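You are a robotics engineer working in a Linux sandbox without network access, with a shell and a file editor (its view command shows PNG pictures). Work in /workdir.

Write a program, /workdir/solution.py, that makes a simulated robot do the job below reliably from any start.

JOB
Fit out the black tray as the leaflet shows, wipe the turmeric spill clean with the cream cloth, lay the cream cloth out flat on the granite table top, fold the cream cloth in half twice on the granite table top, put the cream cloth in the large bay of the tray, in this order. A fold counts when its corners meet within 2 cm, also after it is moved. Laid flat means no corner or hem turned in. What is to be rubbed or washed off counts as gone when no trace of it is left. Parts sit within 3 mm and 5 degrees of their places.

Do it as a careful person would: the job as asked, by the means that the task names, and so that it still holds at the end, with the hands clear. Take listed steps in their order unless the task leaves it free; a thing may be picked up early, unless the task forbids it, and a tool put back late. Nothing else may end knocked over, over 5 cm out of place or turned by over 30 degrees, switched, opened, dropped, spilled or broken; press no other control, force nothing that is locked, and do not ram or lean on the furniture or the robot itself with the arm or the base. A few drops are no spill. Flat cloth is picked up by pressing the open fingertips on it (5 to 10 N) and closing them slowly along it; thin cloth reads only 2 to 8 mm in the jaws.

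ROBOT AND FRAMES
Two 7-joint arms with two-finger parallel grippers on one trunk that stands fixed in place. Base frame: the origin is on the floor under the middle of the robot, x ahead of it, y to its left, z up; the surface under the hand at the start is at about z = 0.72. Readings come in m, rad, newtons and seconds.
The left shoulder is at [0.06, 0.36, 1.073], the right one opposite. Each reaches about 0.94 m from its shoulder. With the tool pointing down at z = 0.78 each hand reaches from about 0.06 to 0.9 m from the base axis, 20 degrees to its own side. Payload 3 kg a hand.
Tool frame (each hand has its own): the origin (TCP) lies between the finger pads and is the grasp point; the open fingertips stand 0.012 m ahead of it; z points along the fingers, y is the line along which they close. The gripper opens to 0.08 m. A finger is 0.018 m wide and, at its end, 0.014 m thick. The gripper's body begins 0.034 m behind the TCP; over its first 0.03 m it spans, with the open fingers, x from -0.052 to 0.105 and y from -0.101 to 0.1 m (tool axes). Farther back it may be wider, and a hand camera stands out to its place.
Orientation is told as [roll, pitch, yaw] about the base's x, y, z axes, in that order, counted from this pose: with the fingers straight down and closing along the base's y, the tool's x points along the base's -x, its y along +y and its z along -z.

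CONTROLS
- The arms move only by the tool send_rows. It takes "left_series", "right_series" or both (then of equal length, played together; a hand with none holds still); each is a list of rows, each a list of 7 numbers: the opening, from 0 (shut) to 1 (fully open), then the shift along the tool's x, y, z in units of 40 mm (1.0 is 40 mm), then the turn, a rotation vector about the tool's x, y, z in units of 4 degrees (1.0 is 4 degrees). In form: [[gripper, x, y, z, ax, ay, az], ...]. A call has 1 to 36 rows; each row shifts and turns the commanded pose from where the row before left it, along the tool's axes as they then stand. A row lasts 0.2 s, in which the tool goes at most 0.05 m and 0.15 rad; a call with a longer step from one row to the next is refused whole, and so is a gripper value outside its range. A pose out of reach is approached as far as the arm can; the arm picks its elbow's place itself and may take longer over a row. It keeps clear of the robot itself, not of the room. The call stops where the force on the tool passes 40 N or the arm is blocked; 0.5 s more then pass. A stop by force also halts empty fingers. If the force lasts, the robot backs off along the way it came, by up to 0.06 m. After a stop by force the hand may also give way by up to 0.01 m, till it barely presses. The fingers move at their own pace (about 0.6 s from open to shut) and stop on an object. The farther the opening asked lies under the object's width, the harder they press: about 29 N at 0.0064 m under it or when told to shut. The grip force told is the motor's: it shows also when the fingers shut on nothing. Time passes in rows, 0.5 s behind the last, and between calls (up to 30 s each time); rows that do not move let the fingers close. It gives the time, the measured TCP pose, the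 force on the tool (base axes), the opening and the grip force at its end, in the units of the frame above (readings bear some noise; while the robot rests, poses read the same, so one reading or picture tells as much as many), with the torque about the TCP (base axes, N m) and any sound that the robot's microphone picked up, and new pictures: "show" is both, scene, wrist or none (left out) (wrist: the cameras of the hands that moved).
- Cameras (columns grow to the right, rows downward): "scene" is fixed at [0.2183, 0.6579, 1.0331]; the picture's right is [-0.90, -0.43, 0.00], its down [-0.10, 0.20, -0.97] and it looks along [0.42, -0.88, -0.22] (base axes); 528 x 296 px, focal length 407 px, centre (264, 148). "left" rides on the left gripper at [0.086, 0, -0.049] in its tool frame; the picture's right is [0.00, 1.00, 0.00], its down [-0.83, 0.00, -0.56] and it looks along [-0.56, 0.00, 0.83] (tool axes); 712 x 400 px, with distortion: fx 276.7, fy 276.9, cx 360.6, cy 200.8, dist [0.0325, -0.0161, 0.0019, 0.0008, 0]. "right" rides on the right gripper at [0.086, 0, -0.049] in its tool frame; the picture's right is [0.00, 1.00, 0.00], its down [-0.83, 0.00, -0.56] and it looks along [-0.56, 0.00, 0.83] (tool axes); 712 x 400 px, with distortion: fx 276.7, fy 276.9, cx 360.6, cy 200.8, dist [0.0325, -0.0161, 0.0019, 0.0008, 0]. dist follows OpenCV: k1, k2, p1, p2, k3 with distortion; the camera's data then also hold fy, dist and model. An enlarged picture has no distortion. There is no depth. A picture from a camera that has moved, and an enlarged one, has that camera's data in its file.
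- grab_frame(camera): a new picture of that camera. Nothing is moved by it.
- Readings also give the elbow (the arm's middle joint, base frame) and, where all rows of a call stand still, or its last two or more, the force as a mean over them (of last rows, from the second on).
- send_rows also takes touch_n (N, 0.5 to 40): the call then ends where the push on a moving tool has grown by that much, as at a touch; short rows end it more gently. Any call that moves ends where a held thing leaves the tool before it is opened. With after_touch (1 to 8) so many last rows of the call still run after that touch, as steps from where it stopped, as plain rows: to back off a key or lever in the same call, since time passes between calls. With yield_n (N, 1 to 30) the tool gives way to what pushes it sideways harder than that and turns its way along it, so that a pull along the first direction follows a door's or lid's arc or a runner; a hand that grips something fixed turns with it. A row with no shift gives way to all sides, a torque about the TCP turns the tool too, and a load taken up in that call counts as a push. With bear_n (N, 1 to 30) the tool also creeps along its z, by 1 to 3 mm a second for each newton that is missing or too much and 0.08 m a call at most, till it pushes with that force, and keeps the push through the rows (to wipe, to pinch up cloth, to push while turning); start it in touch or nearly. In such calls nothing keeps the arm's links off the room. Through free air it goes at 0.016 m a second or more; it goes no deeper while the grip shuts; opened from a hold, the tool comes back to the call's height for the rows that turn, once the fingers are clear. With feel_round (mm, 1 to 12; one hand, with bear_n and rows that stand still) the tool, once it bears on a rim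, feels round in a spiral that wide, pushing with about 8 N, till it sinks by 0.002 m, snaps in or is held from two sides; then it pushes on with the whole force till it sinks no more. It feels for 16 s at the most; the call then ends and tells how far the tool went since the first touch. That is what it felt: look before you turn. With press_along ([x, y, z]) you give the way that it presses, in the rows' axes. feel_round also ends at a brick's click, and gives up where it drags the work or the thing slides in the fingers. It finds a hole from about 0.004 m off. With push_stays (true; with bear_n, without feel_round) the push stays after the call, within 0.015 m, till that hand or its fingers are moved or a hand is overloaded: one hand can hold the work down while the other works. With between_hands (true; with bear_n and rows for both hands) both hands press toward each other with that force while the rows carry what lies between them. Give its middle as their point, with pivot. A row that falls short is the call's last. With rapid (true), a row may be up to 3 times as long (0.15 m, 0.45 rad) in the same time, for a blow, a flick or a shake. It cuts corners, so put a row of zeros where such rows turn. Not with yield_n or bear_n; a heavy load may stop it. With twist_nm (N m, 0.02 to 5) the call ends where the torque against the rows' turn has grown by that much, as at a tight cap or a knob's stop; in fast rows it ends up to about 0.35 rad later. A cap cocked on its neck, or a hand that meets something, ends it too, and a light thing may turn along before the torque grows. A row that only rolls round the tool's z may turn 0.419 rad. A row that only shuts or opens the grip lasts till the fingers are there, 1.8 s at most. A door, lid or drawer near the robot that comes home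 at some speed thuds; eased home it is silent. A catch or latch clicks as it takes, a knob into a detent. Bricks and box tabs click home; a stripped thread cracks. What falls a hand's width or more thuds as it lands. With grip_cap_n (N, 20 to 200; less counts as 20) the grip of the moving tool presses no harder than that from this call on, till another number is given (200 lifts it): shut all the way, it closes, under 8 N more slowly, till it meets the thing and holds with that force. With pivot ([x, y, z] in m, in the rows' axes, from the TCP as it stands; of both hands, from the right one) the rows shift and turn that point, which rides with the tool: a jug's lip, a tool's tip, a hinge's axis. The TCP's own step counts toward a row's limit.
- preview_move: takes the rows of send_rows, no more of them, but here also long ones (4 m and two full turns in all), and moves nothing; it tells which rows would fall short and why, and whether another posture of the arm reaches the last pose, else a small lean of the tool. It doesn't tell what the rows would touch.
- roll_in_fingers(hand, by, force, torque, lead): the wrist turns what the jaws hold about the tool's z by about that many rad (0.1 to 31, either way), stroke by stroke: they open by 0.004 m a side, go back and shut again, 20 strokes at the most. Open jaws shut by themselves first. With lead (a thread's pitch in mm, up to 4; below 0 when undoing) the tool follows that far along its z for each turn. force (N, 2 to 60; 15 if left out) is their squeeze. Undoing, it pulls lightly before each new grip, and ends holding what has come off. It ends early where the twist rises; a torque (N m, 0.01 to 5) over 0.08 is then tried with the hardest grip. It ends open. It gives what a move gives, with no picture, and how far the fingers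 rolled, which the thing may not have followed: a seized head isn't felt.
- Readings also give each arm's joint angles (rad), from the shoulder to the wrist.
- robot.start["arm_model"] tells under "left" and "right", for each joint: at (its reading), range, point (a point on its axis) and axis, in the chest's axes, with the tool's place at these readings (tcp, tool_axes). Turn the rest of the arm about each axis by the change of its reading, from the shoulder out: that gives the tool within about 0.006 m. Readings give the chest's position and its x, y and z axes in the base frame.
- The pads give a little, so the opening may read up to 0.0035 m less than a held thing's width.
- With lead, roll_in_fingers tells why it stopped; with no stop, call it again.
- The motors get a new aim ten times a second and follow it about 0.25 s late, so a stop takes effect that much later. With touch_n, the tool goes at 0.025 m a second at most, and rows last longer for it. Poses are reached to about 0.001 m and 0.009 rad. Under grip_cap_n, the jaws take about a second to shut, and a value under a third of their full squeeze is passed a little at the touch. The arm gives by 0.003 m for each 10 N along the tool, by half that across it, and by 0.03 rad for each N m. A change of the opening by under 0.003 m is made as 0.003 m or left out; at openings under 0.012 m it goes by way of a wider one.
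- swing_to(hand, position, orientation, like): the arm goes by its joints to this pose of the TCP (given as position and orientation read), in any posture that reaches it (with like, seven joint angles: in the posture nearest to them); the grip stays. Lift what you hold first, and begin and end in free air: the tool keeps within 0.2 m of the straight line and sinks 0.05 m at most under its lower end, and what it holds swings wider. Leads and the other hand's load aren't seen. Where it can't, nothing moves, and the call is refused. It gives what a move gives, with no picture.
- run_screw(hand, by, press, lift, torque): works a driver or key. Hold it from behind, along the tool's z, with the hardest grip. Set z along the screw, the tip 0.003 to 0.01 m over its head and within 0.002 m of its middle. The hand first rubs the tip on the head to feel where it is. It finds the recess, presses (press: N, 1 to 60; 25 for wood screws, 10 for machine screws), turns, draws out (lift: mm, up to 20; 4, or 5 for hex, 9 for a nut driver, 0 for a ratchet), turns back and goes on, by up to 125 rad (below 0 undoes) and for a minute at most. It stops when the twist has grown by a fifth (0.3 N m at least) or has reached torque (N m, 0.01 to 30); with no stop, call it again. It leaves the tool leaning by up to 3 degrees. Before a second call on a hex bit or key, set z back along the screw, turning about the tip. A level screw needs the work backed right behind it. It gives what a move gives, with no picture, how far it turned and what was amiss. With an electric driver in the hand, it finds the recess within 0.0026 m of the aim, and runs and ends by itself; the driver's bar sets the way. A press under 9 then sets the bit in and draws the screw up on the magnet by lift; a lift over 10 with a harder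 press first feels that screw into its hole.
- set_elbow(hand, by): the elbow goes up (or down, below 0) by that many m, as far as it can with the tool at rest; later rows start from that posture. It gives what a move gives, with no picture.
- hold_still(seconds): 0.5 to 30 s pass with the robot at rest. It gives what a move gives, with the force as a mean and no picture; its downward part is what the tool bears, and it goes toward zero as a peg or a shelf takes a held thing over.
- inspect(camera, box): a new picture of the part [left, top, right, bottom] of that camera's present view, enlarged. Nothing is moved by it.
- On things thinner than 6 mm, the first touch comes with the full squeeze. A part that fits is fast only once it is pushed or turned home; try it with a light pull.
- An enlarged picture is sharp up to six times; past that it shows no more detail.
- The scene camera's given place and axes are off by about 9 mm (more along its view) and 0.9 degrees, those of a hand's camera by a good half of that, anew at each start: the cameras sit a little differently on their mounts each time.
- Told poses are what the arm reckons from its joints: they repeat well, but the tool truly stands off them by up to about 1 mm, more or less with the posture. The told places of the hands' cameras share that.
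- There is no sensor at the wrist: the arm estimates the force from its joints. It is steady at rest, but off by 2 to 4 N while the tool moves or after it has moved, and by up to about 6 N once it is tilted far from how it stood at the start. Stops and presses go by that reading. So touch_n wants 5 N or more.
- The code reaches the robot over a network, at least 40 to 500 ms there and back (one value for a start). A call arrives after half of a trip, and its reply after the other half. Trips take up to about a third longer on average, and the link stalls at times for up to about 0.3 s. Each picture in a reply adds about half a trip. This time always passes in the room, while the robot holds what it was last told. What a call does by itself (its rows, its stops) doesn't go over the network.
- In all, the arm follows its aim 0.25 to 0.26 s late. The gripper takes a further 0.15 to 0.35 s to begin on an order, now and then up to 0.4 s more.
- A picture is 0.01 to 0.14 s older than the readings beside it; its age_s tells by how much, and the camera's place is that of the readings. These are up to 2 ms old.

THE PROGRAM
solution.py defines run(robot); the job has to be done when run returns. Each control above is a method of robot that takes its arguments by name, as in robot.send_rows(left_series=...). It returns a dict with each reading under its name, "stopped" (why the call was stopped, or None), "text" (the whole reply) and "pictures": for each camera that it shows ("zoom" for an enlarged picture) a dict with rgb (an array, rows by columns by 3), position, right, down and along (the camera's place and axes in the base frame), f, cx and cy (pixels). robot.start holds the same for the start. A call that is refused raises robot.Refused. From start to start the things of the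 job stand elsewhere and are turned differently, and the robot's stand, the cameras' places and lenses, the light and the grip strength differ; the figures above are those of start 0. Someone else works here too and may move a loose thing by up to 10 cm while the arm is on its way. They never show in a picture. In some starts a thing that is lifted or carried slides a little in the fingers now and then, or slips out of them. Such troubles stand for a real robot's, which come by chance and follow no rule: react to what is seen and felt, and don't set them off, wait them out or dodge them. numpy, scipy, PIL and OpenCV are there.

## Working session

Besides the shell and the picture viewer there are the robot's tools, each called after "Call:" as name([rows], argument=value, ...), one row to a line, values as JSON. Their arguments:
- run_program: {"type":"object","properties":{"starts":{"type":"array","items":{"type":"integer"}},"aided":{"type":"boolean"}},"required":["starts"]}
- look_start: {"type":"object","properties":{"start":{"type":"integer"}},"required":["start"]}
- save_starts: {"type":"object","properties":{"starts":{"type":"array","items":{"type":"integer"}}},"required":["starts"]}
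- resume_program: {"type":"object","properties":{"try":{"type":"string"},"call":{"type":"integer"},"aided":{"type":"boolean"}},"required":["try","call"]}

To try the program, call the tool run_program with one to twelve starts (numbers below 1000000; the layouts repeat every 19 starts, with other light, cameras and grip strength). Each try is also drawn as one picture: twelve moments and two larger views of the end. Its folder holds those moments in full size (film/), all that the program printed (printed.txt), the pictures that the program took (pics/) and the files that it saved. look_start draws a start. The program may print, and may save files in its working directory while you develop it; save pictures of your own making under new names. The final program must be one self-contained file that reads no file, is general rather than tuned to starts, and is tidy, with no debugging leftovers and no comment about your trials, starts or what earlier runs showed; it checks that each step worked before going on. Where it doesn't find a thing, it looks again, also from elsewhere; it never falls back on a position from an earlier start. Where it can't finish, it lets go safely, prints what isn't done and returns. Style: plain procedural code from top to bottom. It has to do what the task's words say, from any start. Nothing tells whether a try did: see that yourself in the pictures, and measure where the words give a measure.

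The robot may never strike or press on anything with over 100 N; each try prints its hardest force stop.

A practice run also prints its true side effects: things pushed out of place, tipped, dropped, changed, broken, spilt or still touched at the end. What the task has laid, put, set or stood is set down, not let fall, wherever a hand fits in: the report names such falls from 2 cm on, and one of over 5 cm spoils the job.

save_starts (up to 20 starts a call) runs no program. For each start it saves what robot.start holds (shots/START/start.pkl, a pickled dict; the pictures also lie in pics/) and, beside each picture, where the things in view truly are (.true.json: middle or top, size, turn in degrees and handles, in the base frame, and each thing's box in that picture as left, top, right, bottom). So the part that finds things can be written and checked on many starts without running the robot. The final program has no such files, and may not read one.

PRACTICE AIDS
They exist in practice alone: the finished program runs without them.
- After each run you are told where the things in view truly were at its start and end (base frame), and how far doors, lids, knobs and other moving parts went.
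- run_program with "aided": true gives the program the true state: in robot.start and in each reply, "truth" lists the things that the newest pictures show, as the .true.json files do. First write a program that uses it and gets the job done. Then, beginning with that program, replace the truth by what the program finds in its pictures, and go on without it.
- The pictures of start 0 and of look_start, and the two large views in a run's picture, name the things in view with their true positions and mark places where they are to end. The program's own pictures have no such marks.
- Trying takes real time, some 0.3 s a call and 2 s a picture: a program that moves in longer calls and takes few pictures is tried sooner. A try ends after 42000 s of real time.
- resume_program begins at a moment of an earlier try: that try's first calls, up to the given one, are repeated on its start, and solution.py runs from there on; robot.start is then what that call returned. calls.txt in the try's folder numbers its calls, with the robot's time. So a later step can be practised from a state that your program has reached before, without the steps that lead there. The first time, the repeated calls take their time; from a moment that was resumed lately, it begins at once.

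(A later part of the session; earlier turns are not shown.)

```bash
cd /workdir && ls && wc -l src/*.py && cat dev/build.sh && cat dev/cv.py && cat dev/tidy.py && cat dev/resume.py
```

```text
__pycache__
dev
pics
runs
shots
solution.py
src
src_068
src_074
src_076
src_077
src_082
src_083
src_091
src_094
src_old
start0
view
  376 src/10_base.py
  366 src/20_find.py
  437 src/30_parts.py
  257 src/40_see.py
  324 src/50_cloth.py
  289 src/60_fold.py
   23 src/90_run.py
 2072 total
#!/bin/bash
# build.sh [extra files]: development build
cd /workdir; cat src/*.py "$@" dev/wrap.py > solution.py; python3 -m py_compile solution.py; date


# the first finished stack is rejected, to exercise folding anew
_fold_again = fold_again
def fold_again(spread):
    ok = _fold_again(spread)
    if ok and not state.get("forced"):
        state["forced"] = True; log("FORCED"); return False
    return ok
"""tidy.py [out]: concatenate src and strip development statements."""
import ast, glob, re, sys
text = "".join(open(f).read() for f in sorted(glob.glob("/workdir/src/*.py")))
lines = text.split("\n")
kill = []
for node in ast.walk(ast.parse(text)):
    if (isinstance(node, ast.Expr) and isinstance(node.value, ast.Call) and isinstance(node.value.func, ast.Name)
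            and node.value.func.id in ("log", "peek", "dump_state")):
        kill.append((node.lineno, node.col_offset, node.end_lineno, node.end_col_offset))
for a, c, b, d in sorted(kill, reverse=True):
    rest = lines[a - 1][:c] + lines[b - 1][d:]
    rest = re.sub(r"^(\s*);\s*", r"\1", rest)
    rest = re.sub(r"[;\s]+$", "", rest)
    lines[a - 1:b] = [rest] if rest.strip() else []
out = "\n".join(lines)
ast.parse(out)
open(sys.argv[1] if len(sys.argv) > 1 else "/workdir/solution.py", "w").write(out)
print(len(lines), "lines; longest", max(map(len, lines)))
# resume.py STATE.pkl 'code' : development build that starts from a dumped state
import sys,pickle,base64,subprocess
b=base64.b64encode(open(sys.argv[1],'rb').read()).decode()
open('/tmp/res.py','w').write('''

def run(robot):
    import base64,pickle
    begin(robot); state.update(pickle.loads(base64.b64decode("%s")))
    if 'time' not in robot.start: state['reading']=robot.hold_still(seconds=0.5)
    for h in HANDS: state['grip'][h]=0.0 if state['reading'][h+'_finger_force']>5 else opening(h)
'''%b+''.join('    '+l+'\n' for l in sys.argv[2].split('\n')))
subprocess.run(['dev/build.sh','dev/cv.py','/tmp/res.py'])
```

```bash
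cd /workdir && cat src/60_fold.py src/90_run.py
```

```text
# ---------------------------------------------------------------- folding

CLAMP_ROLL = 1.1
STRIP = np.array([0.138, 0.36])         # the cloth folded once, across and along the red band
STACK = np.array([0.141, 0.18])         # and folded twice
STACK_HOLD = -0.022                     # it is held this far from its middle, toward its corners


def is_folded(cloth, size, slack, open_corners, spread):
    """Whether a folded cloth's sides are as long as they should be, and its corners meet."""
    corners = corners_of(cloth, folded_yaw(cloth))
    sides = np.linalg.norm(corners - np.roll(corners, -1, axis=0), axis=1)
    log("size", np.round(1000 * (sides - np.tile(size, 2))))
    return ((abs(sides - np.tile(size, 2)) < np.tile(slack, 2)).all()
            and all(corner_spread(corners, index) < spread for index in open_corners))


def fold_once(cloth):
    """Carry the far corners over onto the near ones and stroke them down."""
    far_left, left, right, far_right = corners_of(cloth, 0)
    if not pinch_corners(cloth, far_left, far_right, 0.02, -0.017, 0.04):
        return False
    span = SHEET[0] - 0.044
    rising = ((0.1, 0.053, 0), (0.3, 0.09, -0.05), (0.62, 0.097, -0.12))
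    falling = ((0.52, 0.071, -0.24), (1, 0.032, -0.3))
    for arc in (rising, falling):
        if arc is falling:
            left, right = spot_corner("left", left, (-1, 1)), spot_corner("right", right, (-1, -1))
            log("near", left, right)
        start, start_way, _ = bar_now()
        hem, way = (left + right) / 2, heading(left - right) - np.pi / 2
        # The left corner springs farther out of the jaws than the right one.
        end, end_way = hem + spin(way)[:2, :2] @ (0.038, -0.002), way - 0.013
        if not bar([(start + share * (end - start), TABLE + height,
                     start_way + share * (end_way - start_way), span, lean)
                    for share, height, lean in arc], speed=0.12, settle=1):
            lay_down()
            return False
    set_jaws(HANDS, JAW, rows=1)
    bar([(end - 0.01 * direction(way), HOVER, way, span, -0.15)], speed=0.1)
    peek("rel1")
    state["cloth"] = hem + STRIP[0] / 2 * direction(way)
    for hand, corner in zip(HANDS, (left, right)):
        beyond = (corner - spot_corner(hand, corner, (-1, SIDE[hand]))) @ direction(way)
        log("beyond", hand, round(1000 * beyond))
        if beyond > 0.018:              # later the upper layer would hide that
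            return False
    state["grip"].update(left=0.0, right=0.0)
    stroke = ([(0.08, HOVER)] + [(0.08, STROKE)] * 3
              + [(-0.012, STROKE), (-0.02, STROKE + 0.01), (-0.02, HOVER)])
    bar([(hem + inside * direction(way), z, way, SHEET[0] - 0.03, 0) for inside, z in stroke], speed=0.08)
    peek("s"); dump_state("fold1")
    return True


def edge_pose(xy, height, roll):
    """The left hand with its fingertips over a point and its wrist tipped to the left."""
    return tips_at(at(xy, TABLE + height), tipped(tool(), OUTWARD, roll))


def clamp_pose(spot, width):
    """The left hand at the table's edge; as its jaws shut, the lower finger rises beside the edge."""
    position, axes = edge_pose(spot, 0.003, CLAMP_ROLL)
    sunk = np.sin(CLAMP_ROLL) - 0.34
    return position - width * (axes[:, 1] / 2 + sunk * UP), axes, width


def clamp_spot():
    """Where along the table's edge the left hand can come in from outside."""
    y = find_table_edge() + 0.005
    for x in np.arange(0.52, 0.39, -0.01):
        if reachable("left", *clamp_pose((x, y + 0.075), JAW)[:2]):
            break
    return np.array([x, y])


def reach_edge(cloth, spot, width, **other_hand):
    """Bring the open jaws round the cloth where it sticks out over the table's edge."""
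    position, axes, state["grip"]["left"] = clamp_pose(spot, width)
    outside = position + at(0.055 * OUTWARD, 0)
    return (travel({"left": (at(outside, TABLE + 0.1), axes), **other_hand})
            and cloth_in_place(cloth, "left") and move("left", outside, axes)
            and move("left", position, axes, speed=0.08, settle=1))


def clamp(spot, width):
    """Shut the jaws flat on all layers of the cloth."""
    play({"left": [clamp_pose(spot, width * max(0, 1 - row / 7)) for row in range(1, 11)]})
    log("WIDTH", opening("left"))
    return holds_cloth("left")


def leave_edge(spot, width):
    """Take the empty hand back out from under the cloth and up."""
    if pose("left")[0][2] < HOVER:
        position, axes, state["grip"]["left"] = clamp_pose(spot + 0.055 * OUTWARD, width)
        follow({"left": [(position, axes), (at(position, TABLE + 0.1), axes)]}, speed=0.08)


def withdraw(width):
    """Open the jaws a little and draw them off the cloth backward."""
    set_jaws(["left"], width, rows=2)
    position, axes = pose("left")
    move("left", position - 0.04 * axes[:, 2], speed=0.08)


def fold_again(spread):
    """Slide one end of the strip over the table's edge, take it there and lay it on the other."""
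    spot, inset, length = state["spot"], 0.063, None
    for _ in range(8):
        cloth = scan_cloth()
        if length is None and not is_folded(cloth, STRIP, (0.012, 0.017), (1, 2), spread):
            return False
        outer_crease, outer, inner, inner_crease = corners_of(cloth, folded_yaw(cloth))
        length = length or (np.linalg.norm(outer - inner) + SHEET[0]) / 2
        goal = spot + (-inset, 0.017 - length)
        turn = wrap(np.pi / 2 - heading(outer - inner))
        log("strip", inner - goal, turn, length)
        if np.abs(inner - goal).max() > 0.005 or abs(turn) > 0.035:
            shift_cloth(cloth, inner, goal, turn)
            continue
        start = np.array([outer[0] + inset, spot[1]])
        lookout = at(inner + (0.02, -0.15), TABLE + 0.2), tool(0, 0.4)
        if reach_edge(cloth, start, 0.06, right=lookout):
            # The right camera watches how far the closing jaws draw the strip in.
            drawn = -spot_hem("right", inner)
            if clamp(start, 0.06):
                drawn += spot_hem("right", inner)
                break
        leave_edge(start, 0.06)
    else:
        return False
    log("drawn", drawn)
    park("right")
    # With the ends of the first crease on each other, the two pairs of corners share their middle.
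    end = np.array([start[0] + inner_crease[0] - outer_crease[0], inner[1] + 0.027 + 2 * drawn])
    arc = [edge_pose(start + share * (end - start), height, roll)
           for share, height, roll in ((0.01, 0.022, 0.9), (0.06, 0.045, 0.5), (0.16, 0.062, 0),
                                       (0.32, 0.07, -0.45), (0.55, 0.07, -0.7), (0.85, 0.055, -0.7),
                                       (1, 0.031, -0.6))]
    follow({"left": arc}, speed=0.1)
    peek("arc")
    withdraw(0.025)
    state["cloth"] = inner + STACK / 2
    cloth = scan_cloth(); peek("fold2")
    return is_folded(cloth, STACK, (0.02, 0.02), (2,), 0.021)


def fold_cloth():
    """Lay the cloth out flat and fold it twice; a fold that went askew is shaken out again."""
    if "spot" not in state:
        state["spot"] = clamp_spot()
    dump_state("edge")
    for spread in (0.017, 0.017, 0.018, 0.019, 0.02, 0.021):
        cloth = lay_flat()
        dump_state("flat")
        if fold_once(cloth) and fold_again(spread):
            return
    raise RuntimeError("the corners of the folded cloth would not meet")


# ---------------------------------------------------------------- stowing

def slide_tray(goal):
    """Take the tray by its left rim and slide it past the leaflet to a frame; gives a view of it."""
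    handle, corners = np.array([0.0, 0.103, 0.024]), standing_box(TRAY_SIZE)
    for _ in range(4):
        unwind()
        tray = state["tray"]
        lane = min(tray[0][0], goal[0][0])
        frames = [tray, *[(at((lane, end[0][1]), TABLE), end[1]) for end in (tray, goal)], goal]
        route = [(placed(frame, handle), frame[1] @ tool()) for frame in frames]
        view = look_from("right", placed(tray, (-0.07, 0.07, 0.11)), tray[1] @ tool(0, 0.4))
        if tray_in_place(view):
            state["grip"]["right"] = 0.02
            move("right", route[0][0] + 0.025 * UP, route[0][1], speed=0.12, settle=1)
            if move("right", route[0][0], speed=0.03, touch_n=10):
                set_jaws(["right"], 0.0, rows=2, grip_cap_n=25)
            log("WIDTH", opening("right"))
            if 0.001 < opening("right") < 0.008:
                follow({"right": route[1:]}, speed=0.09, settle=1)
                position, yaw = pose("right")[0], tool_yaw(pose("right")[1])
                state["tray"] = frame_on_table(position - spin(yaw) @ handle, yaw)
            let_go("right", 0.02)
        state["grip"]["right"] = JAW
        view = locate_tray(close=False)
        log("tray off", placed(state["tray"], PINS[0]) - placed(goal, PINS[0]))
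        if abs(placed(state["tray"], corners) - placed(goal, corners)).max() < 0.02:
            return view
    raise RuntimeError("the tray could not be slid to its place")


def take_stack():
    """Slide the folded cloth till its open side sticks out over the table's edge; take it there."""
    spot, width = state["spot"], None
    for _ in range(10):
        cloth = scan_cloth()
        centre, turn = cloth["centre"], wrap(-np.pi / 2 - folded_yaw(cloth))
        x, y = ((cloth["outline"] - centre) @ spin(-turn)[:2, :2]).T
        sides = y[abs(x - STACK_HOLD) < 0.012]
        width = width or np.ptp(sides)
        goal = spot + (-STACK_HOLD, 0.024 - width - sides.min())
        log("stack", centre - goal, turn, width)
        if abs(turn) > 0.3:
            clear = np.minimum(centre, spot - (0, 0.15))
            slide_cloth(cloth, [(centre, 0), (clear, turn / 2), (spot - (0, 0.13), turn)])
        elif np.abs((centre - goal) * (0.3, 1)).max() > 0.004 or abs(turn) > 0.08:
            slide_cloth(cloth, [(centre, 0), (goal, turn)])
        else:
            start = np.array([centre[0] + STACK_HOLD, spot[1]])
            dump_state("overhang")
            if reach_edge(cloth, start, JAW) and clamp(start, JAW):
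                return start
            leave_edge(start, JAW)
    raise RuntimeError("the folded cloth could not be taken up")


def lay_in_bay(start):
    """Turn the held cloth over toward the tray, draw it in over the rim and set it down."""
    tray, lane = state["tray"], LARGE_BAY[0] + STACK_HOLD + 0.006
    rising = ((0.003, 0.025, 0.9), (0.017, 0.05, 0.5), (0.045, 0.075, 0), (0.09, 0.1, -0.3))
    falling = ((0.17, 0.1, -0.5), (0.09, 0.085, -0.7), (0.01, 0.058, -0.7), (-0.031, 0.035, -0.6))
    path = ([edge_pose(start - (0, y), height, roll) for y, height, roll in rising]
            + [edge_pose(placed(tray, (lane, y, 0)), height, roll) for y, height, roll in falling])
    peek("held")
    follow({"left": path}, speed=0.1)
    log("WIDTH", opening("left")); peek("in")
    state["cloth"] = pose("left")[0][:2] + 0.04 * OUTWARD
    withdraw(0.028)


def bay_gap(points):
    """How far points on the table lie outside the large bay."""
    points = within(state["tray"], np.insert(points, 2, TABLE, axis=1)) - LARGE_BAY
    return (abs(points[:, :2]) - BAY_SIZE / 2).max(1)


def is_stowed(cloth):
    log("bay", bay_gap(cloth["outline"]).max())
    return (bay_gap(cloth["outline"]).max() < 0.008
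            and is_folded(cloth, STACK, (0.024, 0.034), (1,), 0.021))


def draw_off_tray():
    """Pinch up a cloth that came to lie badly, and draw it to the left till it is off the tray."""
    for _ in range(5):
        cloth = scan_cloth()
        if bay_gap(cloth["outline"]).min() > 0.04:
            return
        points = to_world(MAP, np.argwhere(cloth["depth"] > 0.4 * cloth["depth"].max()))
        spot = points[np.argmax(20 * np.minimum(abs(bay_gap(points)), 0.042) - points[:, 1])]
        if pinch_up(cloth, {"left": (spot, tool(), 0.04)}, TABLE + TIP + 0.016):
            end = np.array([0.52, min(spot[1] + 0.42, state["spot"][1] - 0.12)])
            way = [at(spot, TABLE + 0.13), at(end - (0, 0.1), TABLE + 0.13), at(end, STROKE + 0.01)]
            follow({"left": [(position, tool()) for position in way]}, speed=0.12)
            state["cloth"] = pose("left")[0][:2] - 0.06 * OUTWARD
            set_jaws(["left"], 0.05, rows=1)


def stow():
    """Only the left hand can take the folded cloth, and it does not reach the tray: so the tray
    is drawn near for that and then put back."""
    for last in (False, False, True):
        state["grip"]["right"] = JAW
        locate_tray(close=False)
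        home = state["tray"]
        near = min(0.6, room()[0] - 0.19), min(0.0, state["cloth"][1] - 0.27)
        slide_tray(frame_on_table(near, 0.0))
        try:
            lay_in_bay(take_stack())
            stays = last or is_stowed(scan_cloth())
            if not stays:
                draw_off_tray()
        finally:
            locate_tray(close=False)
            view = slide_tray(home)
        if stays:
            break
        fold_cloth()
    state["parts"] = {name: seat_of(name) for name in PARTS}
    for name in ("tub", "scourer"):
        if not part_is_seated(name, view, 0.006):
            state["seated"].remove(name)
            fit_part(name)
    state["cloth"] = placed(state["tray"], LARGE_BAY)[:2]
    if not is_stowed(scan_cloth()):
        raise RuntimeError("the cloth did not come to lie folded in the bay")


# ---------------------------------------------------------------- the job

def run(robot):
    state.clear()
    state.update(robot=robot, reading=robot.start, grip={hand: JAW for hand in HANDS},
                 mount={}, grey={}, tray=None, parts={}, seated=set(), fallen={})
    to_do = {"look round": calibrate, "fit out the tray": fit_out_tray, "wipe the spill": wipe_spill,
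             "lay out and fold the cloth": fold_cloth, "put the cloth in the bay": stow}
    try:
        for name, step in list(to_do.items()):
            step()
            del to_do[name]
            dump_state(dict(fit_out_tray="fitted", wipe_spill="wiped", fold_cloth="fold2", stow="stowed").get(step.__name__, "begun"))
        print("The job is done.")
    except (RuntimeError, ValueError, robot.Refused) as trouble:
        log(_tb.format_exc())
        print(f"Stopped, because {trouble}. Not done: {'; '.join(to_do)}.")
        for hand in HANDS:
            if state["grip"][hand] == 0 and opening(hand) > 0.001:
                set_down(hand)
    park(*HANDS)
```

```bash
cd /workdir && cat src/50_cloth.py
```

```text
# ---------------------------------------------------------------- handling the cloth

STROKE = TABLE + TIP + 0.005            # TCP height at which the fingertips catch a flap


def room():
    """The x of the leaflet's front and the y of the tray's left side."""
    front = placed(state["leaflet"], [(0, side * LEAFLET_HALF, 0) for side in (1, -1)])
    return front[:, 0].min(), placed(state["tray"], standing_box(TRAY_SIZE))[:, 1].max()


def has_room(point):
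    """Whether the hands can work all round a point on the table."""
    front, tray_side = room()
    return 0.42 < point[0] < front - 0.2 and tray_side + 0.2 < point[1] < 0.4


def press_margin(hand, points):
    """How well a hand can press on all of some points; below zero it cannot."""
    spans = np.linalg.norm(np.array(points) - shoulder(hand)[:2], axis=1)
    return min(0.785 - spans.max(), 0.3 * (spans.min() - 0.33))


def best_hand(points):
    return max(HANDS, key=lambda hand: press_margin(hand, points))


def come_down(cloth, spots, height=TABLE + TIP + 0.006):
    """Lower hands to their spots (xy, axes, opening), unless the cloth has been moved."""
    for hand, (_, _, width) in spots.items():
        state["grip"][hand] = width
    if not travel({hand: (at(xy, HOVER), axes) for hand, (xy, axes, _) in spots.items()}):
        return False
    return cloth_in_place(cloth, next(iter(spots))) and follow(
        {hand: [(at(xy, height), axes)] for hand, (xy, axes, _) in spots.items()}, 0.08, settle=1)


def within_reach(hand, point):
    home = shoulder(hand)[:2]
    return home + (point - home) * min(1, 0.775 / np.linalg.norm(point - home))


def slide_cloth(cloth, route, width=0.06, force=8):
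    """Press two fingertips on the cloth and take it along a route of (xy, turn so far)."""
    hand = best_hand([xy for xy, _ in route])
    bearing = heading((route[0][0] + route[-1][0]) / 2 - shoulder(hand)[:2])
    axes = tool(bearing - SIDE[hand] * np.pi / 4 - route[-1][1] / 2)
    if not come_down(cloth, {hand: (route[0][0], axes, width)}):
        return False
    play({hand: [pose(hand)] * 5}, bear_n=force)
    height = pose(hand)[0][2]
    arrived = follow({hand: [(at(xy, height), spin(turn) @ axes) for xy, turn in route[1:]]},
                     speed=0.12, bear_n=force)
    state["cloth"] = pose(hand)[0][:2] + spin(route[-1][1])[:2, :2] @ (state["cloth"] - route[0][0])
    return arrived


def shift_cloth(cloth, mark, goal, turn):
    """Slide the cloth so that a mark on it comes to a goal, or as near as one hand can."""
    start = cloth["centre"]
    if depth_in(cloth, start)[0] < 0.045:
        start = to_world(MAP, np.unravel_index(cloth["depth"].argmax(), MAP["shape"]))
    start = np.maximum(start, (0, room()[1] + 0.06))
    end = goal + spin(turn)[:2, :2] @ (start - mark)
    if press_margin(best_hand([start, end]), [start, end]) < 0:
        end = np.array([0.55, 0.05])
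    home = shoulder(best_hand([start, end]))[:2]
    halfway = (start + end) / 2 - home
    halfway *= max(1, min(0.46 / np.linalg.norm(halfway), 1 + 0.4 * np.linalg.norm(end - start)))
    width = np.clip(2 * depth_in(cloth, start)[0] - 0.05, 0.0, 0.06)
    slide_cloth(cloth, [(start, 0), (home + halfway, turn / 2), (end, turn)], width)


def stroke_open(cloth, way, depth):
    """Sweep the fingertips outward under a turned-in corner."""
    fold = outermost(cloth["outline"], way, 0.012)
    start, end = fold - (depth + 0.005) * way, fold + 0.8 * depth * way
    hand = best_hand([start, end])
    yaw = easy_yaw(hand, fold, heading(way))
    if come_down(cloth, {hand: (start, tool(yaw), 0.004)}, STROKE):
        move(hand, at(end, STROKE), speed=0.12)
        state["cloth"] = state["cloth"] + 0.5 * depth * way


def bar(stations, speed=0.2, **options):
    """Move both hands as the ends of a bar, through stations (middle, z, way, span, lean)."""
    return follow({hand: [(at(middle + SIDE[hand] * span / 2 * left_of(direction(way)), z),
                           tipped(tool(way - SIDE[hand] * np.pi / 2), direction(way), lean))
                          for middle, z, way, span, lean in stations] for hand in HANDS},
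                  speed, **options)


def bar_now():
    left, right = (pose(hand)[0][:2] for hand in HANDS)
    return (left + right) / 2, heading(left - right) - np.pi / 2, np.linalg.norm(left - right)


def swing_cloth(cloth, goal, turn):
    """Slide and turn the open cloth with both hands, which leaves no ripples in it."""
    span, way = 0.22, -turn / 2
    spots = {hand: (cloth["centre"] + SIDE[hand] * span / 2 * left_of(direction(way)),
                    tool(way - SIDE[hand] * np.pi / 2), 0.04) for hand in HANDS}
    if (depth_in(cloth, [xy for xy, _, _ in spots.values()]).min() < 0.035
            or min(press_margin(hand, [spots[hand][0]]) for hand in HANDS) < 0):
        shift_cloth(cloth, cloth["centre"], goal, turn)
    elif come_down(cloth, spots):
        play({hand: [pose(hand)] * 5 for hand in HANDS}, bear_n=8)
        bar([(cloth["centre"] + share * (goal - cloth["centre"]), pose("left")[0][2],
              way + share * turn, span, 0) for share in np.arange(1, 7) / 6], speed=0.12, bear_n=8)
        state["cloth"] = goal


def pinch_up(cloth, spots, height=TABLE + TIP + 0.006):
    """Pinch up the cloth with some hands at their spots (xy, axes, opening); all or none."""
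    if not come_down(cloth, spots, height):
        return False
    width = max(map(opening, spots))
    play({hand: [pose(hand)] * 6 for hand in spots}, bear_n=8, grip_cap_n=200)
    for _ in range(3):
        if set_jaws(spots, 0.0, rows=int(max(map(opening, spots)) / 0.006) + 2, bear_n=8):
            break
    log("WIDTH", *map(opening, spots))
    if all(map(holds_cloth, spots)):
        follow({hand: [(pose(hand)[0] + 0.015 * UP, pose(hand)[1])] for hand in spots}, speed=0.06)
    log("WIDTH", *map(opening, spots))
    if all(map(holds_cloth, spots)):
        return True
    set_jaws(spots, width, rows=1)
    return False


def pinch_corners(cloth, left, right, inset, ahead, width):
    """Pinch up the cloth beside two corners, so far ahead of them."""
    across = unit(left - right)
    return pinch_up(cloth, {hand: (corner - SIDE[hand] * inset * across - ahead * left_of(across),
                                   tool(heading(-SIDE[hand] * across)), width)
                            for hand, corner in zip(HANDS, (left, right))})


def lay_down():
    """Set down whatever the hands still hold of the cloth, drawing it out as it sinks."""
    holding = [hand for hand in HANDS if holds_cloth(hand)]
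    if holding:
        x, _, z = pose(holding[0])[0]
        step = np.array([np.clip(room()[0] - 0.16 - x, 0, z - STROKE), 0, STROKE + 0.02 - z])
        follow({hand: [(pose(hand)[0] + step, pose(hand)[1])] for hand in holding}, speed=0.15)
        state["cloth"] = pose(holding[0])[0][:2] - step[:2] / 2
    set_jaws(HANDS, 0.05, rows=1)


def hang_and_drape():
    """Let the cloth hang open from both hands, then draw it out on the table, held hem first."""
    middle, way, span = bar_now()
    front, tray_side = room()
    top = np.array([min(0.75, front - 0.08), min(middle[1], max(0.09, tray_side + 0.29))])
    stations = [(middle + 0.08 * direction(way), TABLE + 0.16, way, span, 0)]
    for back, height, lean in ((0.04, 0.36, 0), (0, 0.36, 0), (0.04, 0.325, 0), (0.12, 0.27, 0),
                               (0.31, 0.06, 0.5), (0.345, 0.04, 0.5), (0.345, 0.1, 0.25)):
        stations.append((top - (back, 0), TABLE + height, 0, span + 0.002, lean))
    if bar(stations[:3], settle=4) and bar(stations[3:-1], settle=1):
        set_jaws(HANDS, 0.05, rows=1)
        bar(stations[-1:], speed=0.12)
        state["cloth"] = top - (0.2, 0)
    else:
        lay_down()


# ---------------------------------------------------------------- wiping

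def plan_wipe(cloth, low, high):
    """Where to press on the cloth and how to turn it, so that it stays clear of everything
    while that point goes over a box on the table."""
    front, tray_side = room()
    points = to_world(MAP, 7 * np.argwhere(cloth["depth"][::7, ::7] > 0.55 * cloth["depth"].max()))
    options = []
    for turn in np.linspace(-1.6, 1.6, 17):
        reach = (cloth["outline"][::6] - points[:, None]) @ spin(turn)[:2, :2].T
        excess = np.c_[high[0] + reach[..., 0].max(1) - front + 0.02,
                       (0.29, tray_side + 0.02) - low - reach.min(1)]
        costs = (5 * excess.clip(0).sum(1) + np.linalg.norm(points - cloth["centre"], axis=1)
                 + 0.01 * abs(turn))
        options.append((costs.min(), points[costs.argmin()], turn))
    log("wipe plan", min(options, key=lambda option: option[0]), cloth["centre"], low, high)
    return min(options, key=lambda option: option[0])[1:]


def scrub(low, high):
    """Rub the cloth to and fro over a box on the table, then slide it off to the left."""
    xs = np.linspace(low[0], high[0], int((high[0] - low[0]) / 0.02) + 2)
    lanes = [np.array([x, y]) for x in xs for y in (high[1], low[1], high[1])]
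    hand = "left" if press_margin("left", lanes) > 0 else best_hand(lanes)
    aside = within_reach(hand, np.array([0.56, high[1] + 0.17]))
    for _ in range(5):
        cloth = scan_cloth()
        press, turn = plan_wipe(cloth, low, high)
        if press_margin(hand, [press]) < 0:
            shift_cloth(cloth, press, (lanes[0] + aside) / 2, turn)
        elif slide_cloth(cloth, [(press, 0)] + [(xy, turn) for xy in lanes + [aside]], 0.03, 15):
            return
    raise RuntimeError("the cloth could not be rubbed over the spill")


def wipe_spill():
    for spot in ((0.58, room()[1] + 0.22), (0.6, 0.25), (0.6, -0.25), (0.42, 0.0)):
        stain = find_stain(look_down_on(spot), spot, (0.2, 0.3), 0.12)
        if len(stain) > 100:
            break
    else:
        raise RuntimeError("the spill was not found")
    stain = stain[np.linalg.norm(stain - np.median(stain, axis=0), axis=1) < 0.12]
    spot, half = (stain.min(0) + stain.max(0)) / 2, np.ptp(stain, axis=0) / 2 + 0.04
    for _ in range(4):
        scrub(stain.min(0) - 0.015, stain.max(0) + 0.015)
        stain = find_stain(look_down_on(spot, 0.18), spot, half, 0.07)
        if not len(stain):
            return
    raise RuntimeError("traces of the spill are left")


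# ---------------------------------------------------------------- laying the cloth flat

# Ways to pinch beside a hem's corners, taken in turn: how far in, how far ahead, what opening.
PINCHES = ((0.016, 0.028, 0.045), (0.02, 0.017, 0.04), (0.02, 0.043, 0.075), (0.035, 0.028, 0.045))


def work_place():
    """Where the open cloth can be turned right round."""
    front, tray_side = room()
    return np.array([min(0.585, front - 0.26), max(0.1, tray_side + 0.3)])


def lies_flat(cloth, yaw):
    """Whether the cloth shows sides of full length and four sharp corners."""
    corners = corners_of(cloth, yaw)
    sides = np.linalg.norm(corners - np.roll(corners, -1, axis=0), axis=1)
    log("flat", np.round(1000 * (sides - np.tile(SHEET, 2))), (sides > 0.15).all() and np.round([1000 * bluntness(cloth, c) for c in corners]), corners.round(3).tolist())
    return ((sides > np.tile(SHEET, 2) - 0.018).all()
            and max(bluntness(cloth, corner) for corner in corners) < 0.0115)


def open_by_hem(cloth, yaw, ideal, steps, long_hem):
    """Take one step toward hanging the cloth by its best hem, given the steps taken since it
    last hung and whether a long hem is preferred; tells which step it was."""
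    front, tray_side = room()
    corners = corners_of(cloth, yaw)
    lacks = [shortfall(cloth, corner) for corner in ideal]
    turns = [wrap(np.pi / 2 - heading(ideal[i - 1] - ideal[i])) for i in range(4)]
    right = min(range(4), key=lambda i: max(lacks[i - 1][0], lacks[i][0], 0.02)
                + 0.04 * (i % 2 != long_hem) + 0.002 * abs(turns[i]))
    hem, turn = (ideal[right - 1] + ideal[right]) / 2, turns[right]
    goal = np.array([min(0.47, front - 0.375), max(0.04, tray_side + 0.24)])
    depth, way = max(lacks[right - 1], lacks[right], key=lambda lack: lack[0])
    wide_open = max(lack for lack, _ in lacks) < 0.1
    may_stroke = steps.count("stroke") < 2 and has_room(outermost(cloth["outline"], way, 0.012))
    pinch = PINCHES[steps.count("miss") % len(PINCHES)]
    if depth > 0.035 and may_stroke:
        stroke_open(cloth, way, min(depth + 0.01, 0.1))
        return "stroke"
    if abs(turn) > (0.35 if wide_open else 1.7):
        swing_cloth(cloth, work_place(), np.clip(turn, -1.75, 1.75))
    elif np.abs((hem - goal) * (1, 0.5)).max() > 0.025 or abs(turn) > 0.35:
        if wide_open:
            swing_cloth(cloth, goal + spin(turn)[:2, :2] @ (cloth["centre"] - hem), turn)
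        else:
            shift_cloth(cloth, hem, goal, turn)
    elif pinch_corners(cloth, *spread_apart(corners[right - 1], corners[right]), *pinch):
        hang_and_drape()
        return "hang"
    else:
        return "miss"
    return "slide"


def spread_apart(left, right):
    """Two points, moved apart if need be so that there is room for both hands."""
    more = max(0, 0.16 - np.linalg.norm(left - right)) / 2 * unit(left - right)
    return left + more, right - more


def draw_out(cloth, crosswise):
    """Take one step toward letting a heap hang from its right end and drawing it out to the
    left; tells which step it was."""
    tip, tray_side = loose_end(cloth), room()[1]
    if (press_margin("left", [tip]) < 0 or tip[1] < tray_side + 0.06
            or leaflet_gap(at(tip, TABLE)) < 0.08):
        shift_cloth(cloth, tip, work_place() - (0.05, 0.1), 0)
        return "slide"
    inward = inward_at(cloth, tip)
    spot = tip + (0.028 if crosswise else 0.038) * inward
    yaw = easy_yaw("left", spot, heading(inward if crosswise else left_of(inward)))
    if not pinch_up(cloth, {"left": (spot, tool(yaw), 0.045)}):
        return "miss"
    start = np.array([0.53, max(-0.06, tray_side + 0.13)])
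    top, *down = [(at(start + y * OUTWARD, TABLE + z), tool())
                  for y, z in ((0, 0.47), (0.05, 0.42), (0.43, 0.07), (0.47, 0.035))]
    if follow({"left": [(at(spot, TABLE + 0.2), tool(yaw)), top]}, settle=5):
        peek("hung")
        follow({"left": down})
    lay_down()
    state["cloth"] = start + 0.28 * OUTWARD
    return "hang"


def lay_flat():
    """Open the cloth out, its length across the robot's front; gives its outline."""
    steps, hangs = [], 0
    for _ in range(70):
        cloth = scan_cloth()
        yaw, ideal = fit_sheet(cloth)
        turn = wrap(np.pi / 2 - yaw + 0.3, np.pi) - 0.3
        log("sheet", cloth["centre"], round(yaw, 2), np.array([shortfall(cloth, c)[0] for c in ideal]), round(cloth["cover"], 2), hangs, *steps)
        if lies_flat(cloth, yaw):
            if np.abs((cloth["centre"] - work_place()) * (1, 0.6)).max() < 0.025 and abs(turn) < 0.18:
                return cloth
            swing_cloth(cloth, work_place(), turn)
        elif cloth["cover"] < 0.4 or len(steps) > 9:
            steps.append(draw_out(cloth, steps.count("miss") % 2))
        else:
            steps.append(open_by_hem(cloth, yaw, ideal, steps, long_hem=hangs % 5 > 2))
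        if "hang" in steps:
            steps, hangs = [], hangs + 1
    raise RuntimeError("the cloth would not lie flat")
```

```bash
cd /workdir && cat src/10_base.py
```

```text
"""Fit out the tray, wipe up the spill, then spread, fold and stow the cloth."""

import contextlib
import itertools
import re

import cv2
import numpy as np
from scipy import ndimage
from scipy.optimize import least_squares
from scipy.spatial.transform import Rotation

HANDS = ("left", "right")
SIDE = {"left": 1.0, "right": -1.0}
OTHER = {"left": "right", "right": "left"}
TABLE = 0.72                # height of the table top
TIP = 0.012                 # fingertips ahead of the TCP
JAW = 0.08                  # full opening
TRAVEL = TABLE + 0.16       # TCP height that clears everything but the leaflet
HOVER = TABLE + 0.075       # TCP height that clears the cloth
UP = np.array([0.0, 0.0, 1.0])

state = {}                  # the robot, its last reading and what has been seen so far


# ---------------------------------------------------------------- geometry

def unit(vector):
    vector = np.asarray(vector, float)
    return vector / max(np.linalg.norm(vector), 1e-9)


def heading(vector):
    return float(np.arctan2(vector[1], vector[0]))


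def direction(angle):
    return np.array([np.cos(angle), np.sin(angle)])


def left_of(vector):
    return np.array([-vector[1], vector[0]])


def wrap(angle, period=2 * np.pi):
    return (angle + period / 2) % period - period / 2


def at(xy, z):
    return np.array([xy[0], xy[1], z], float)


def spin(yaw):
    return Rotation.from_euler("z", yaw).as_matrix()


def tool(yaw=0.0, lean=0.0):
    """Tool axes: fingers down, leant so that the camera rises, then turned by yaw."""
    return spin(yaw) @ Rotation.from_euler("y", lean).as_matrix() @ np.diag([-1.0, 1.0, -1.0])


def tipped(axes, way, angle):
    """Tool axes with the wrist tipped over toward a direction on the table."""
    return Rotation.from_rotvec(angle * at(left_of(way), 0)).as_matrix() @ axes


def tips_at(point, axes):
    """The pose that brings the middle of the fingertips to a point."""
    return point - TIP * axes[:, 2], axes


def tool_yaw(axes):
    return heading(axes[:, 1]) - np.pi / 2


def shoulder(hand):
    return np.array([0.06, 0.36 * SIDE[hand], 1.073])


def wrist_twist(hand, position, yaw):
    """How far the last joint stands from the middle of its range."""
    return wrap(yaw - heading(at(position, 0) - shoulder(hand)) + SIDE[hand] * np.pi / 4)


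def reachable(hand, position, axes):
    to_flange = position - 0.207 * axes[:, 2] - shoulder(hand)
    along = to_flange @ axes[:, 2]
    across = np.linalg.norm(to_flange - along * axes[:, 2])
    stretch = np.hypot(along, across - 0.088)
    return 0.2 < stretch < 0.705 and abs(wrist_twist(hand, position, tool_yaw(axes))) < 2.55


def easy_yaw(hand, position, yaw):
    """Of a yaw and its opposite, the one that is easier on the wrist."""
    return min((yaw, yaw + np.pi), key=lambda y: abs(wrist_twist(hand, position, y)))


# ---------------------------------------------------------------- motion

def pose(hand):
    reading = state["reading"]
    turn = Rotation.from_euler("xyz", reading[hand + "_orientation"]).as_matrix()
    return np.array(reading[hand + "_position"], float), turn @ tool()


def opening(hand):
    return state["reading"][hand + "_grip_width"]


def holds_cloth(hand):
    return 0.001 < opening(hand) < 0.016


def make_rows(hand, track):
    position, axes = pose(hand)
    rows = []
    for point in track:
        if len(point) > 2:
            state["grip"][hand] = point[2]
        shift = axes.T @ (point[0] - position) / 0.04
        turn = np.degrees(Rotation.from_matrix(axes.T @ point[1]).as_rotvec()) / 4
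        grip = float(np.clip(state["grip"][hand] / JAW, 0, 1))
        rows.append([grip] + shift.tolist() + turn.tolist())
        position, axes = point[:2]
    return rows


def play(tracks, **options):
    """Take each hand through its list of (position, axes[, opening]), one pose a row."""
    while all(tracks.values()):
        series = {hand + "_series": make_rows(hand, track[:36]) for hand, track in tracks.items()}
        reading = state["reading"] = state["robot"].send_rows(**series, **options)
        done = 36
        if slip := re.search(r"row (\d+).*held thing left", reading["stopped"] or ""):
            # A pleat that only settles in the jaws stops the call too; then the rest is played.
            state["reading"] = state["robot"].hold_still(seconds=0.5)
            if not all(holds_cloth(hand) for hand in tracks if state["grip"][hand] == 0):
                return False
            done = min(reversed(range(int(slip[1]))), key=lambda row: sum(
                np.linalg.norm(track[row][0] - pose(hand)[0]) for hand, track in tracks.items()))
        elif reading["stopped"] or "out of reach" in reading["text"]:
            return False
        tracks = {hand: track[done:] for hand, track in tracks.items()}
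    return True


def between(hand, start, goal, shares):
    """Poses on the straight way between two poses; the wrist turns within its range."""
    yaws = [tool_yaw(axes) for _, axes in (start, goal)]
    bearings = [heading(position - shoulder(hand)) for position, _ in (start, goal)]
    turn = (wrist_twist(hand, goal[0], yaws[1]) + bearings[1]
            - wrist_twist(hand, start[0], yaws[0]) - bearings[0])
    tilt = Rotation.from_matrix((spin(turn) @ start[1]).T @ goal[1]).as_rotvec()
    poses = [(start[0] + share * (goal[0] - start[0]),
              spin(share * turn) @ start[1] @ Rotation.from_rotvec(share * tilt).as_matrix())
             for share in shares]
    return poses, abs(turn) + np.linalg.norm(tilt)


def follow(paths, speed=0.2, settle=0, **options):
    """Take the hands together through equally many waypoints (position, axes)."""
    tracks = {hand: [pose(hand)] for hand in paths}
    for goals in zip(*paths.values()):
        count = 1
        for hand, goal in zip(paths, goals):
            start = tracks[hand][-1]
            count = max(count, np.linalg.norm(goal[0] - start[0]) / (0.2 * speed),
                        between(hand, start, goal, [])[1] / 0.14)
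        count = int(np.ceil(count))
        for hand, goal in zip(paths, goals):
            shares = np.arange(1, count + 1) / count
            tracks[hand] += between(hand, tracks[hand][-1], goal, shares)[0]
    return play({hand: track[1:] + track[-1:] * settle for hand, track in tracks.items()},
                **options)


def move(hand, position, axes=None, speed=0.2, **options):
    axes = pose(hand)[1] if axes is None else axes
    return follow({hand: [(np.asarray(position, float), axes)]}, speed, **options)


def rise(hand, height, speed=0.2, slack=0.005):
    position = pose(hand)[0]
    if position[2] < height - slack:
        move(hand, at(position, height), speed=speed)


def set_jaws(hands, width, rows=3, **options):
    """Change the opening evenly over some rows, with the hands at rest."""
    tracks = {}
    for hand in hands:
        widths = np.linspace(opening(hand), width, rows + 1)[1:].tolist() + [width] * 2
        tracks[hand] = [(*pose(hand), w) for w in widths]
    return play(tracks, **options)


# ---------------------------------------------------------------- cameras

def make_view(picture, mount, grey):
    """A picture with its corrected camera; colours are scaled so that the granite reads 1."""
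    axes = np.array([picture["right"], picture["down"], picture["along"]], float).T
    matrix = np.array([[picture["f"], 0, picture["cx"]],
                       [0, picture.get("fy", picture["f"]), picture["cy"]], [0, 0, 1.0]])
    return {"rgb": (picture["rgb"] / grey).astype(np.float32),
            "position": np.array(picture["position"], float) + axes @ mount[:3],
            "axes": axes @ Rotation.from_rotvec(mount[3:6]).as_matrix(),
            "matrix": matrix, "dist": np.array(picture.get("dist", np.zeros(5)), float)}


def hand_view(hand, picture):
    view = make_view(picture, state["mount"][hand], state["grey"][hand])
    position, axes = pose(OTHER[hand])
    body = position + box_corners((-0.055, -0.105, -0.2), (0.11, 0.105, -0.03)) @ axes.T
    view["clear"] = ~(finger_shade(view, "left") | finger_shade(view, "right")
                      | silhouette(view, body))
    return view


def look(hand):
    return hand_view(hand, state["robot"].grab_frame(camera=hand)["pictures"][hand])


def project(view, points):
    local = (np.asarray(points) - view["position"]) @ view["axes"]
    depth = np.maximum(local[..., 2], 1e-3)
    x, y = local[..., 0] / depth, local[..., 1] / depth
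    square = np.minimum(x * x + y * y, 3.0)
    k1, k2, p1, p2 = view["dist"][:4]
    radial = 1 + k1 * square + k2 * square ** 2
    u, v = np.clip(x, -2, 2), np.clip(y, -2, 2)
    x = x * radial + 2 * p1 * u * v + p2 * (square + 2 * u * u)
    y = y * radial + p1 * (square + 2 * v * v) + 2 * p2 * u * v
    matrix = view["matrix"]
    return np.stack([x * matrix[0, 0] + matrix[0, 2], y * matrix[1, 1] + matrix[1, 2]], -1)


def cast(view, pixels, z):
    """Where the rays through some pixels meet the level z."""
    pixels = np.asarray(pixels, float).reshape(-1, 1, 2)
    flat = cv2.undistortPoints(pixels, view["matrix"], view["dist"]).reshape(-1, 2)
    rays = np.c_[flat, np.ones(len(flat))] @ view["axes"].T
    reach = (z - view["position"][2]) / np.minimum(rays[:, 2], -1e-3)
    return view["position"] + rays * reach[:, None]


def make_grid(centre, half, step):
    """A map of part of the table: rows run along x, columns along y."""
    half = np.ones(2) * half
    return {"origin": np.asarray(centre[:2], float) - half, "step": step,
            "shape": tuple(np.round(2 * half / step).astype(int) + 1)}


def to_world(grid, cells):
    return grid["origin"] + np.asarray(cells, float) * grid["step"]


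def to_cells(grid, points):
    return (np.asarray(points, float)[..., :2] - grid["origin"]) / grid["step"]


def grid_points(grid):
    return to_world(grid, np.moveaxis(np.indices(grid["shape"]), 0, -1))


def sample(view, points):
    """The colours at an array of world points, and which of these points are in sight."""
    pixels = project(view, points).astype(np.float32)
    clear = view.get("clear", np.ones(view["rgb"].shape[:2], bool)).astype(np.float32)
    seen = cv2.remap(clear, pixels, None, cv2.INTER_LINEAR) > 0.99
    return cv2.remap(view["rgb"], pixels, None, cv2.INTER_LINEAR), seen


def top_view(view, grid, z=TABLE):
    return sample(view, np.dstack([grid_points(grid), np.full(grid["shape"], z)]))


def box_corners(low, high):
    return np.array([[x, y, z] for x in (low[0], high[0]) for y in (low[1], high[1])
                     for z in (low[2], high[2])])


def silhouette(view, corners):
    """The pixels covered by the convex body with these corners."""
    mask = np.zeros(view["rgb"].shape[:2], np.uint8)
    edges = np.linspace(corners[:, None], corners[None], 12).reshape(-1, 3)
    ahead = edges[(edges - view["position"]) @ view["axes"][:, 2] > 0.02]
    if len(ahead):
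        pixels = np.clip(project(view, ahead), -20000, 20000).astype(np.int32)
        cv2.fillConvexPoly(mask, cv2.convexHull(pixels), 1)
    return mask > 0


def finger_shade(view, hand):
    """The pixels that a hand's own fingers cover."""
    position, axes = pose(hand)
    inner = opening(hand) / 2
    finger = np.vstack([box_corners((-0.011, inner - 0.001, -0.012), (0.011, inner + 0.017, 0.013)),
                        box_corners((-0.012, inner, -0.032), (0.012, inner + 0.028, -0.022))])
    return np.logical_or(*[silhouette(view, position + (finger * [1, side, 1]) @ axes.T)
                           for side in (1, -1)])


def blobs(mask, least=1):
    """The connected patches of a mask with at least so many pixels, largest first."""
    labels, _ = ndimage.label(mask, np.ones((3, 3)))
    sizes = np.bincount(labels.ravel())[1:]
    return [labels == i + 1 for i in np.argsort(-sizes)[:12] if sizes[i] >= least]


def morph(mask, operation, radius):
    disc = cv2.getStructuringElement(cv2.MORPH_ELLIPSE, (2 * radius + 1, 2 * radius + 1))
    return cv2.morphologyEx(mask.astype(np.uint8), operation, disc) > 0


def blur(image, sigma):
    return cv2.GaussianBlur(image.astype(np.float32), (0, 0), sigma)


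def match_speckle(views, grid):
    """Pixel pairs that show the same speck of granite in two views."""
    maps = []
    for view in views:
        rgb, seen = top_view(view, grid)
        grey = rgb.mean(2) / np.median(rgb[seen])
        maps.append((blur(grey, 1) - blur(grey, 5), seen))
    half, slack = 18, 24
    reach = half + slack
    pairs = []
    for row in range(reach, grid["shape"][0] - reach, 24):
        for column in range(reach, grid["shape"][1] - reach, 24):
            patch = np.s_[row - half:row + half + 1, column - half:column + half + 1]
            around = np.s_[row - reach:row + reach + 1, column - reach:column + reach + 1]
            if not all(seen[patch].all() for _, seen in maps) or maps[0][0][patch].std() > 0.09:
                continue
            score = cv2.matchTemplate(maps[1][0][around], maps[0][0][patch], cv2.TM_CCOEFF_NORMED)
            i, j = np.unravel_index(score.argmax(), score.shape)
            if score[i, j] < 0.5 or min(i, j) == 0 or max(i, j) == 2 * slack:
                continue
            fine = [0.5 * (a - c) / (a - 2 * b + c - 1e-9)
                    for a, b, c in (score[i - 1:i + 2, j], score[i, j - 1:j + 2])]
            cells = [(row, column), (row + i - slack + fine[0], column + j - slack + fine[1])]
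            pairs.append([project(view, at(to_world(grid, cell), TABLE))
                          for view, cell in zip(views, cells)])
    return np.array(pairs).reshape(-1, 2, 2)


def fit_mount(pictures, centre):
    """The shift and turn of a camera on its mount, and the granite's colour in it."""
    grid = make_grid(centre, 0.3, 0.001)
    views = [make_view(picture, np.zeros(6), 1.0) for picture in pictures]
    matches = {(a, b): match_speckle((views[a], views[b]), grid)
               for b in range(len(views)) for a in range(b)}
    matches = {key: pairs for key, pairs in matches.items() if len(pairs)}
    if sum(len(pairs) for pairs in matches.values()) < 40:
        raise RuntimeError("the hand cameras show too little of the table to be calibrated")
    # Unknown are the mount, the table's height and the arm's own small error in each view.
    spread = np.array([0.005] * 3 + [0.007] * 3 + [0.001]
                      + ([0.0005] * 3 + [0.0015] * 3) * len(pictures))

    def misfit(guess):
        trial = [make_view({**picture, "rgb": np.zeros(3)}, guess[:6] + error, 1.0)
                 for picture, error in zip(pictures, guess[7:].reshape(-1, 6))]
        z = TABLE + guess[6]
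        gaps = [(cast(trial[a], pairs[:, 0], z) - cast(trial[b], pairs[:, 1], z))[:, :2].ravel()
                for (a, b), pairs in matches.items()]
        return np.r_[weights * np.concatenate(gaps) / 0.0007, guess / spread], np.concatenate(gaps)

    guess, weights = np.zeros(len(spread)), 0.05
    for tolerance in (0.004, 0.002, 0.001, 0.0005, 0.0005):
        guess = least_squares(lambda g: misfit(g)[0], guess, x_scale=spread, max_nfev=4).x
        weights = 1 / (1 + (misfit(guess)[1] / tolerance) ** 2)
    guess[:3] -= guess[6] * views[0]["axes"][2]
    rgb, seen = top_view(views[0], make_grid((0.55, 0.0), (0.15, 0.45), 0.003))
    colours = rgb[seen]
    level = colours.sum(1) / np.median(colours.sum(1))
    return guess[:6], np.median(colours[abs(level - 1) < 0.25], axis=0)
```

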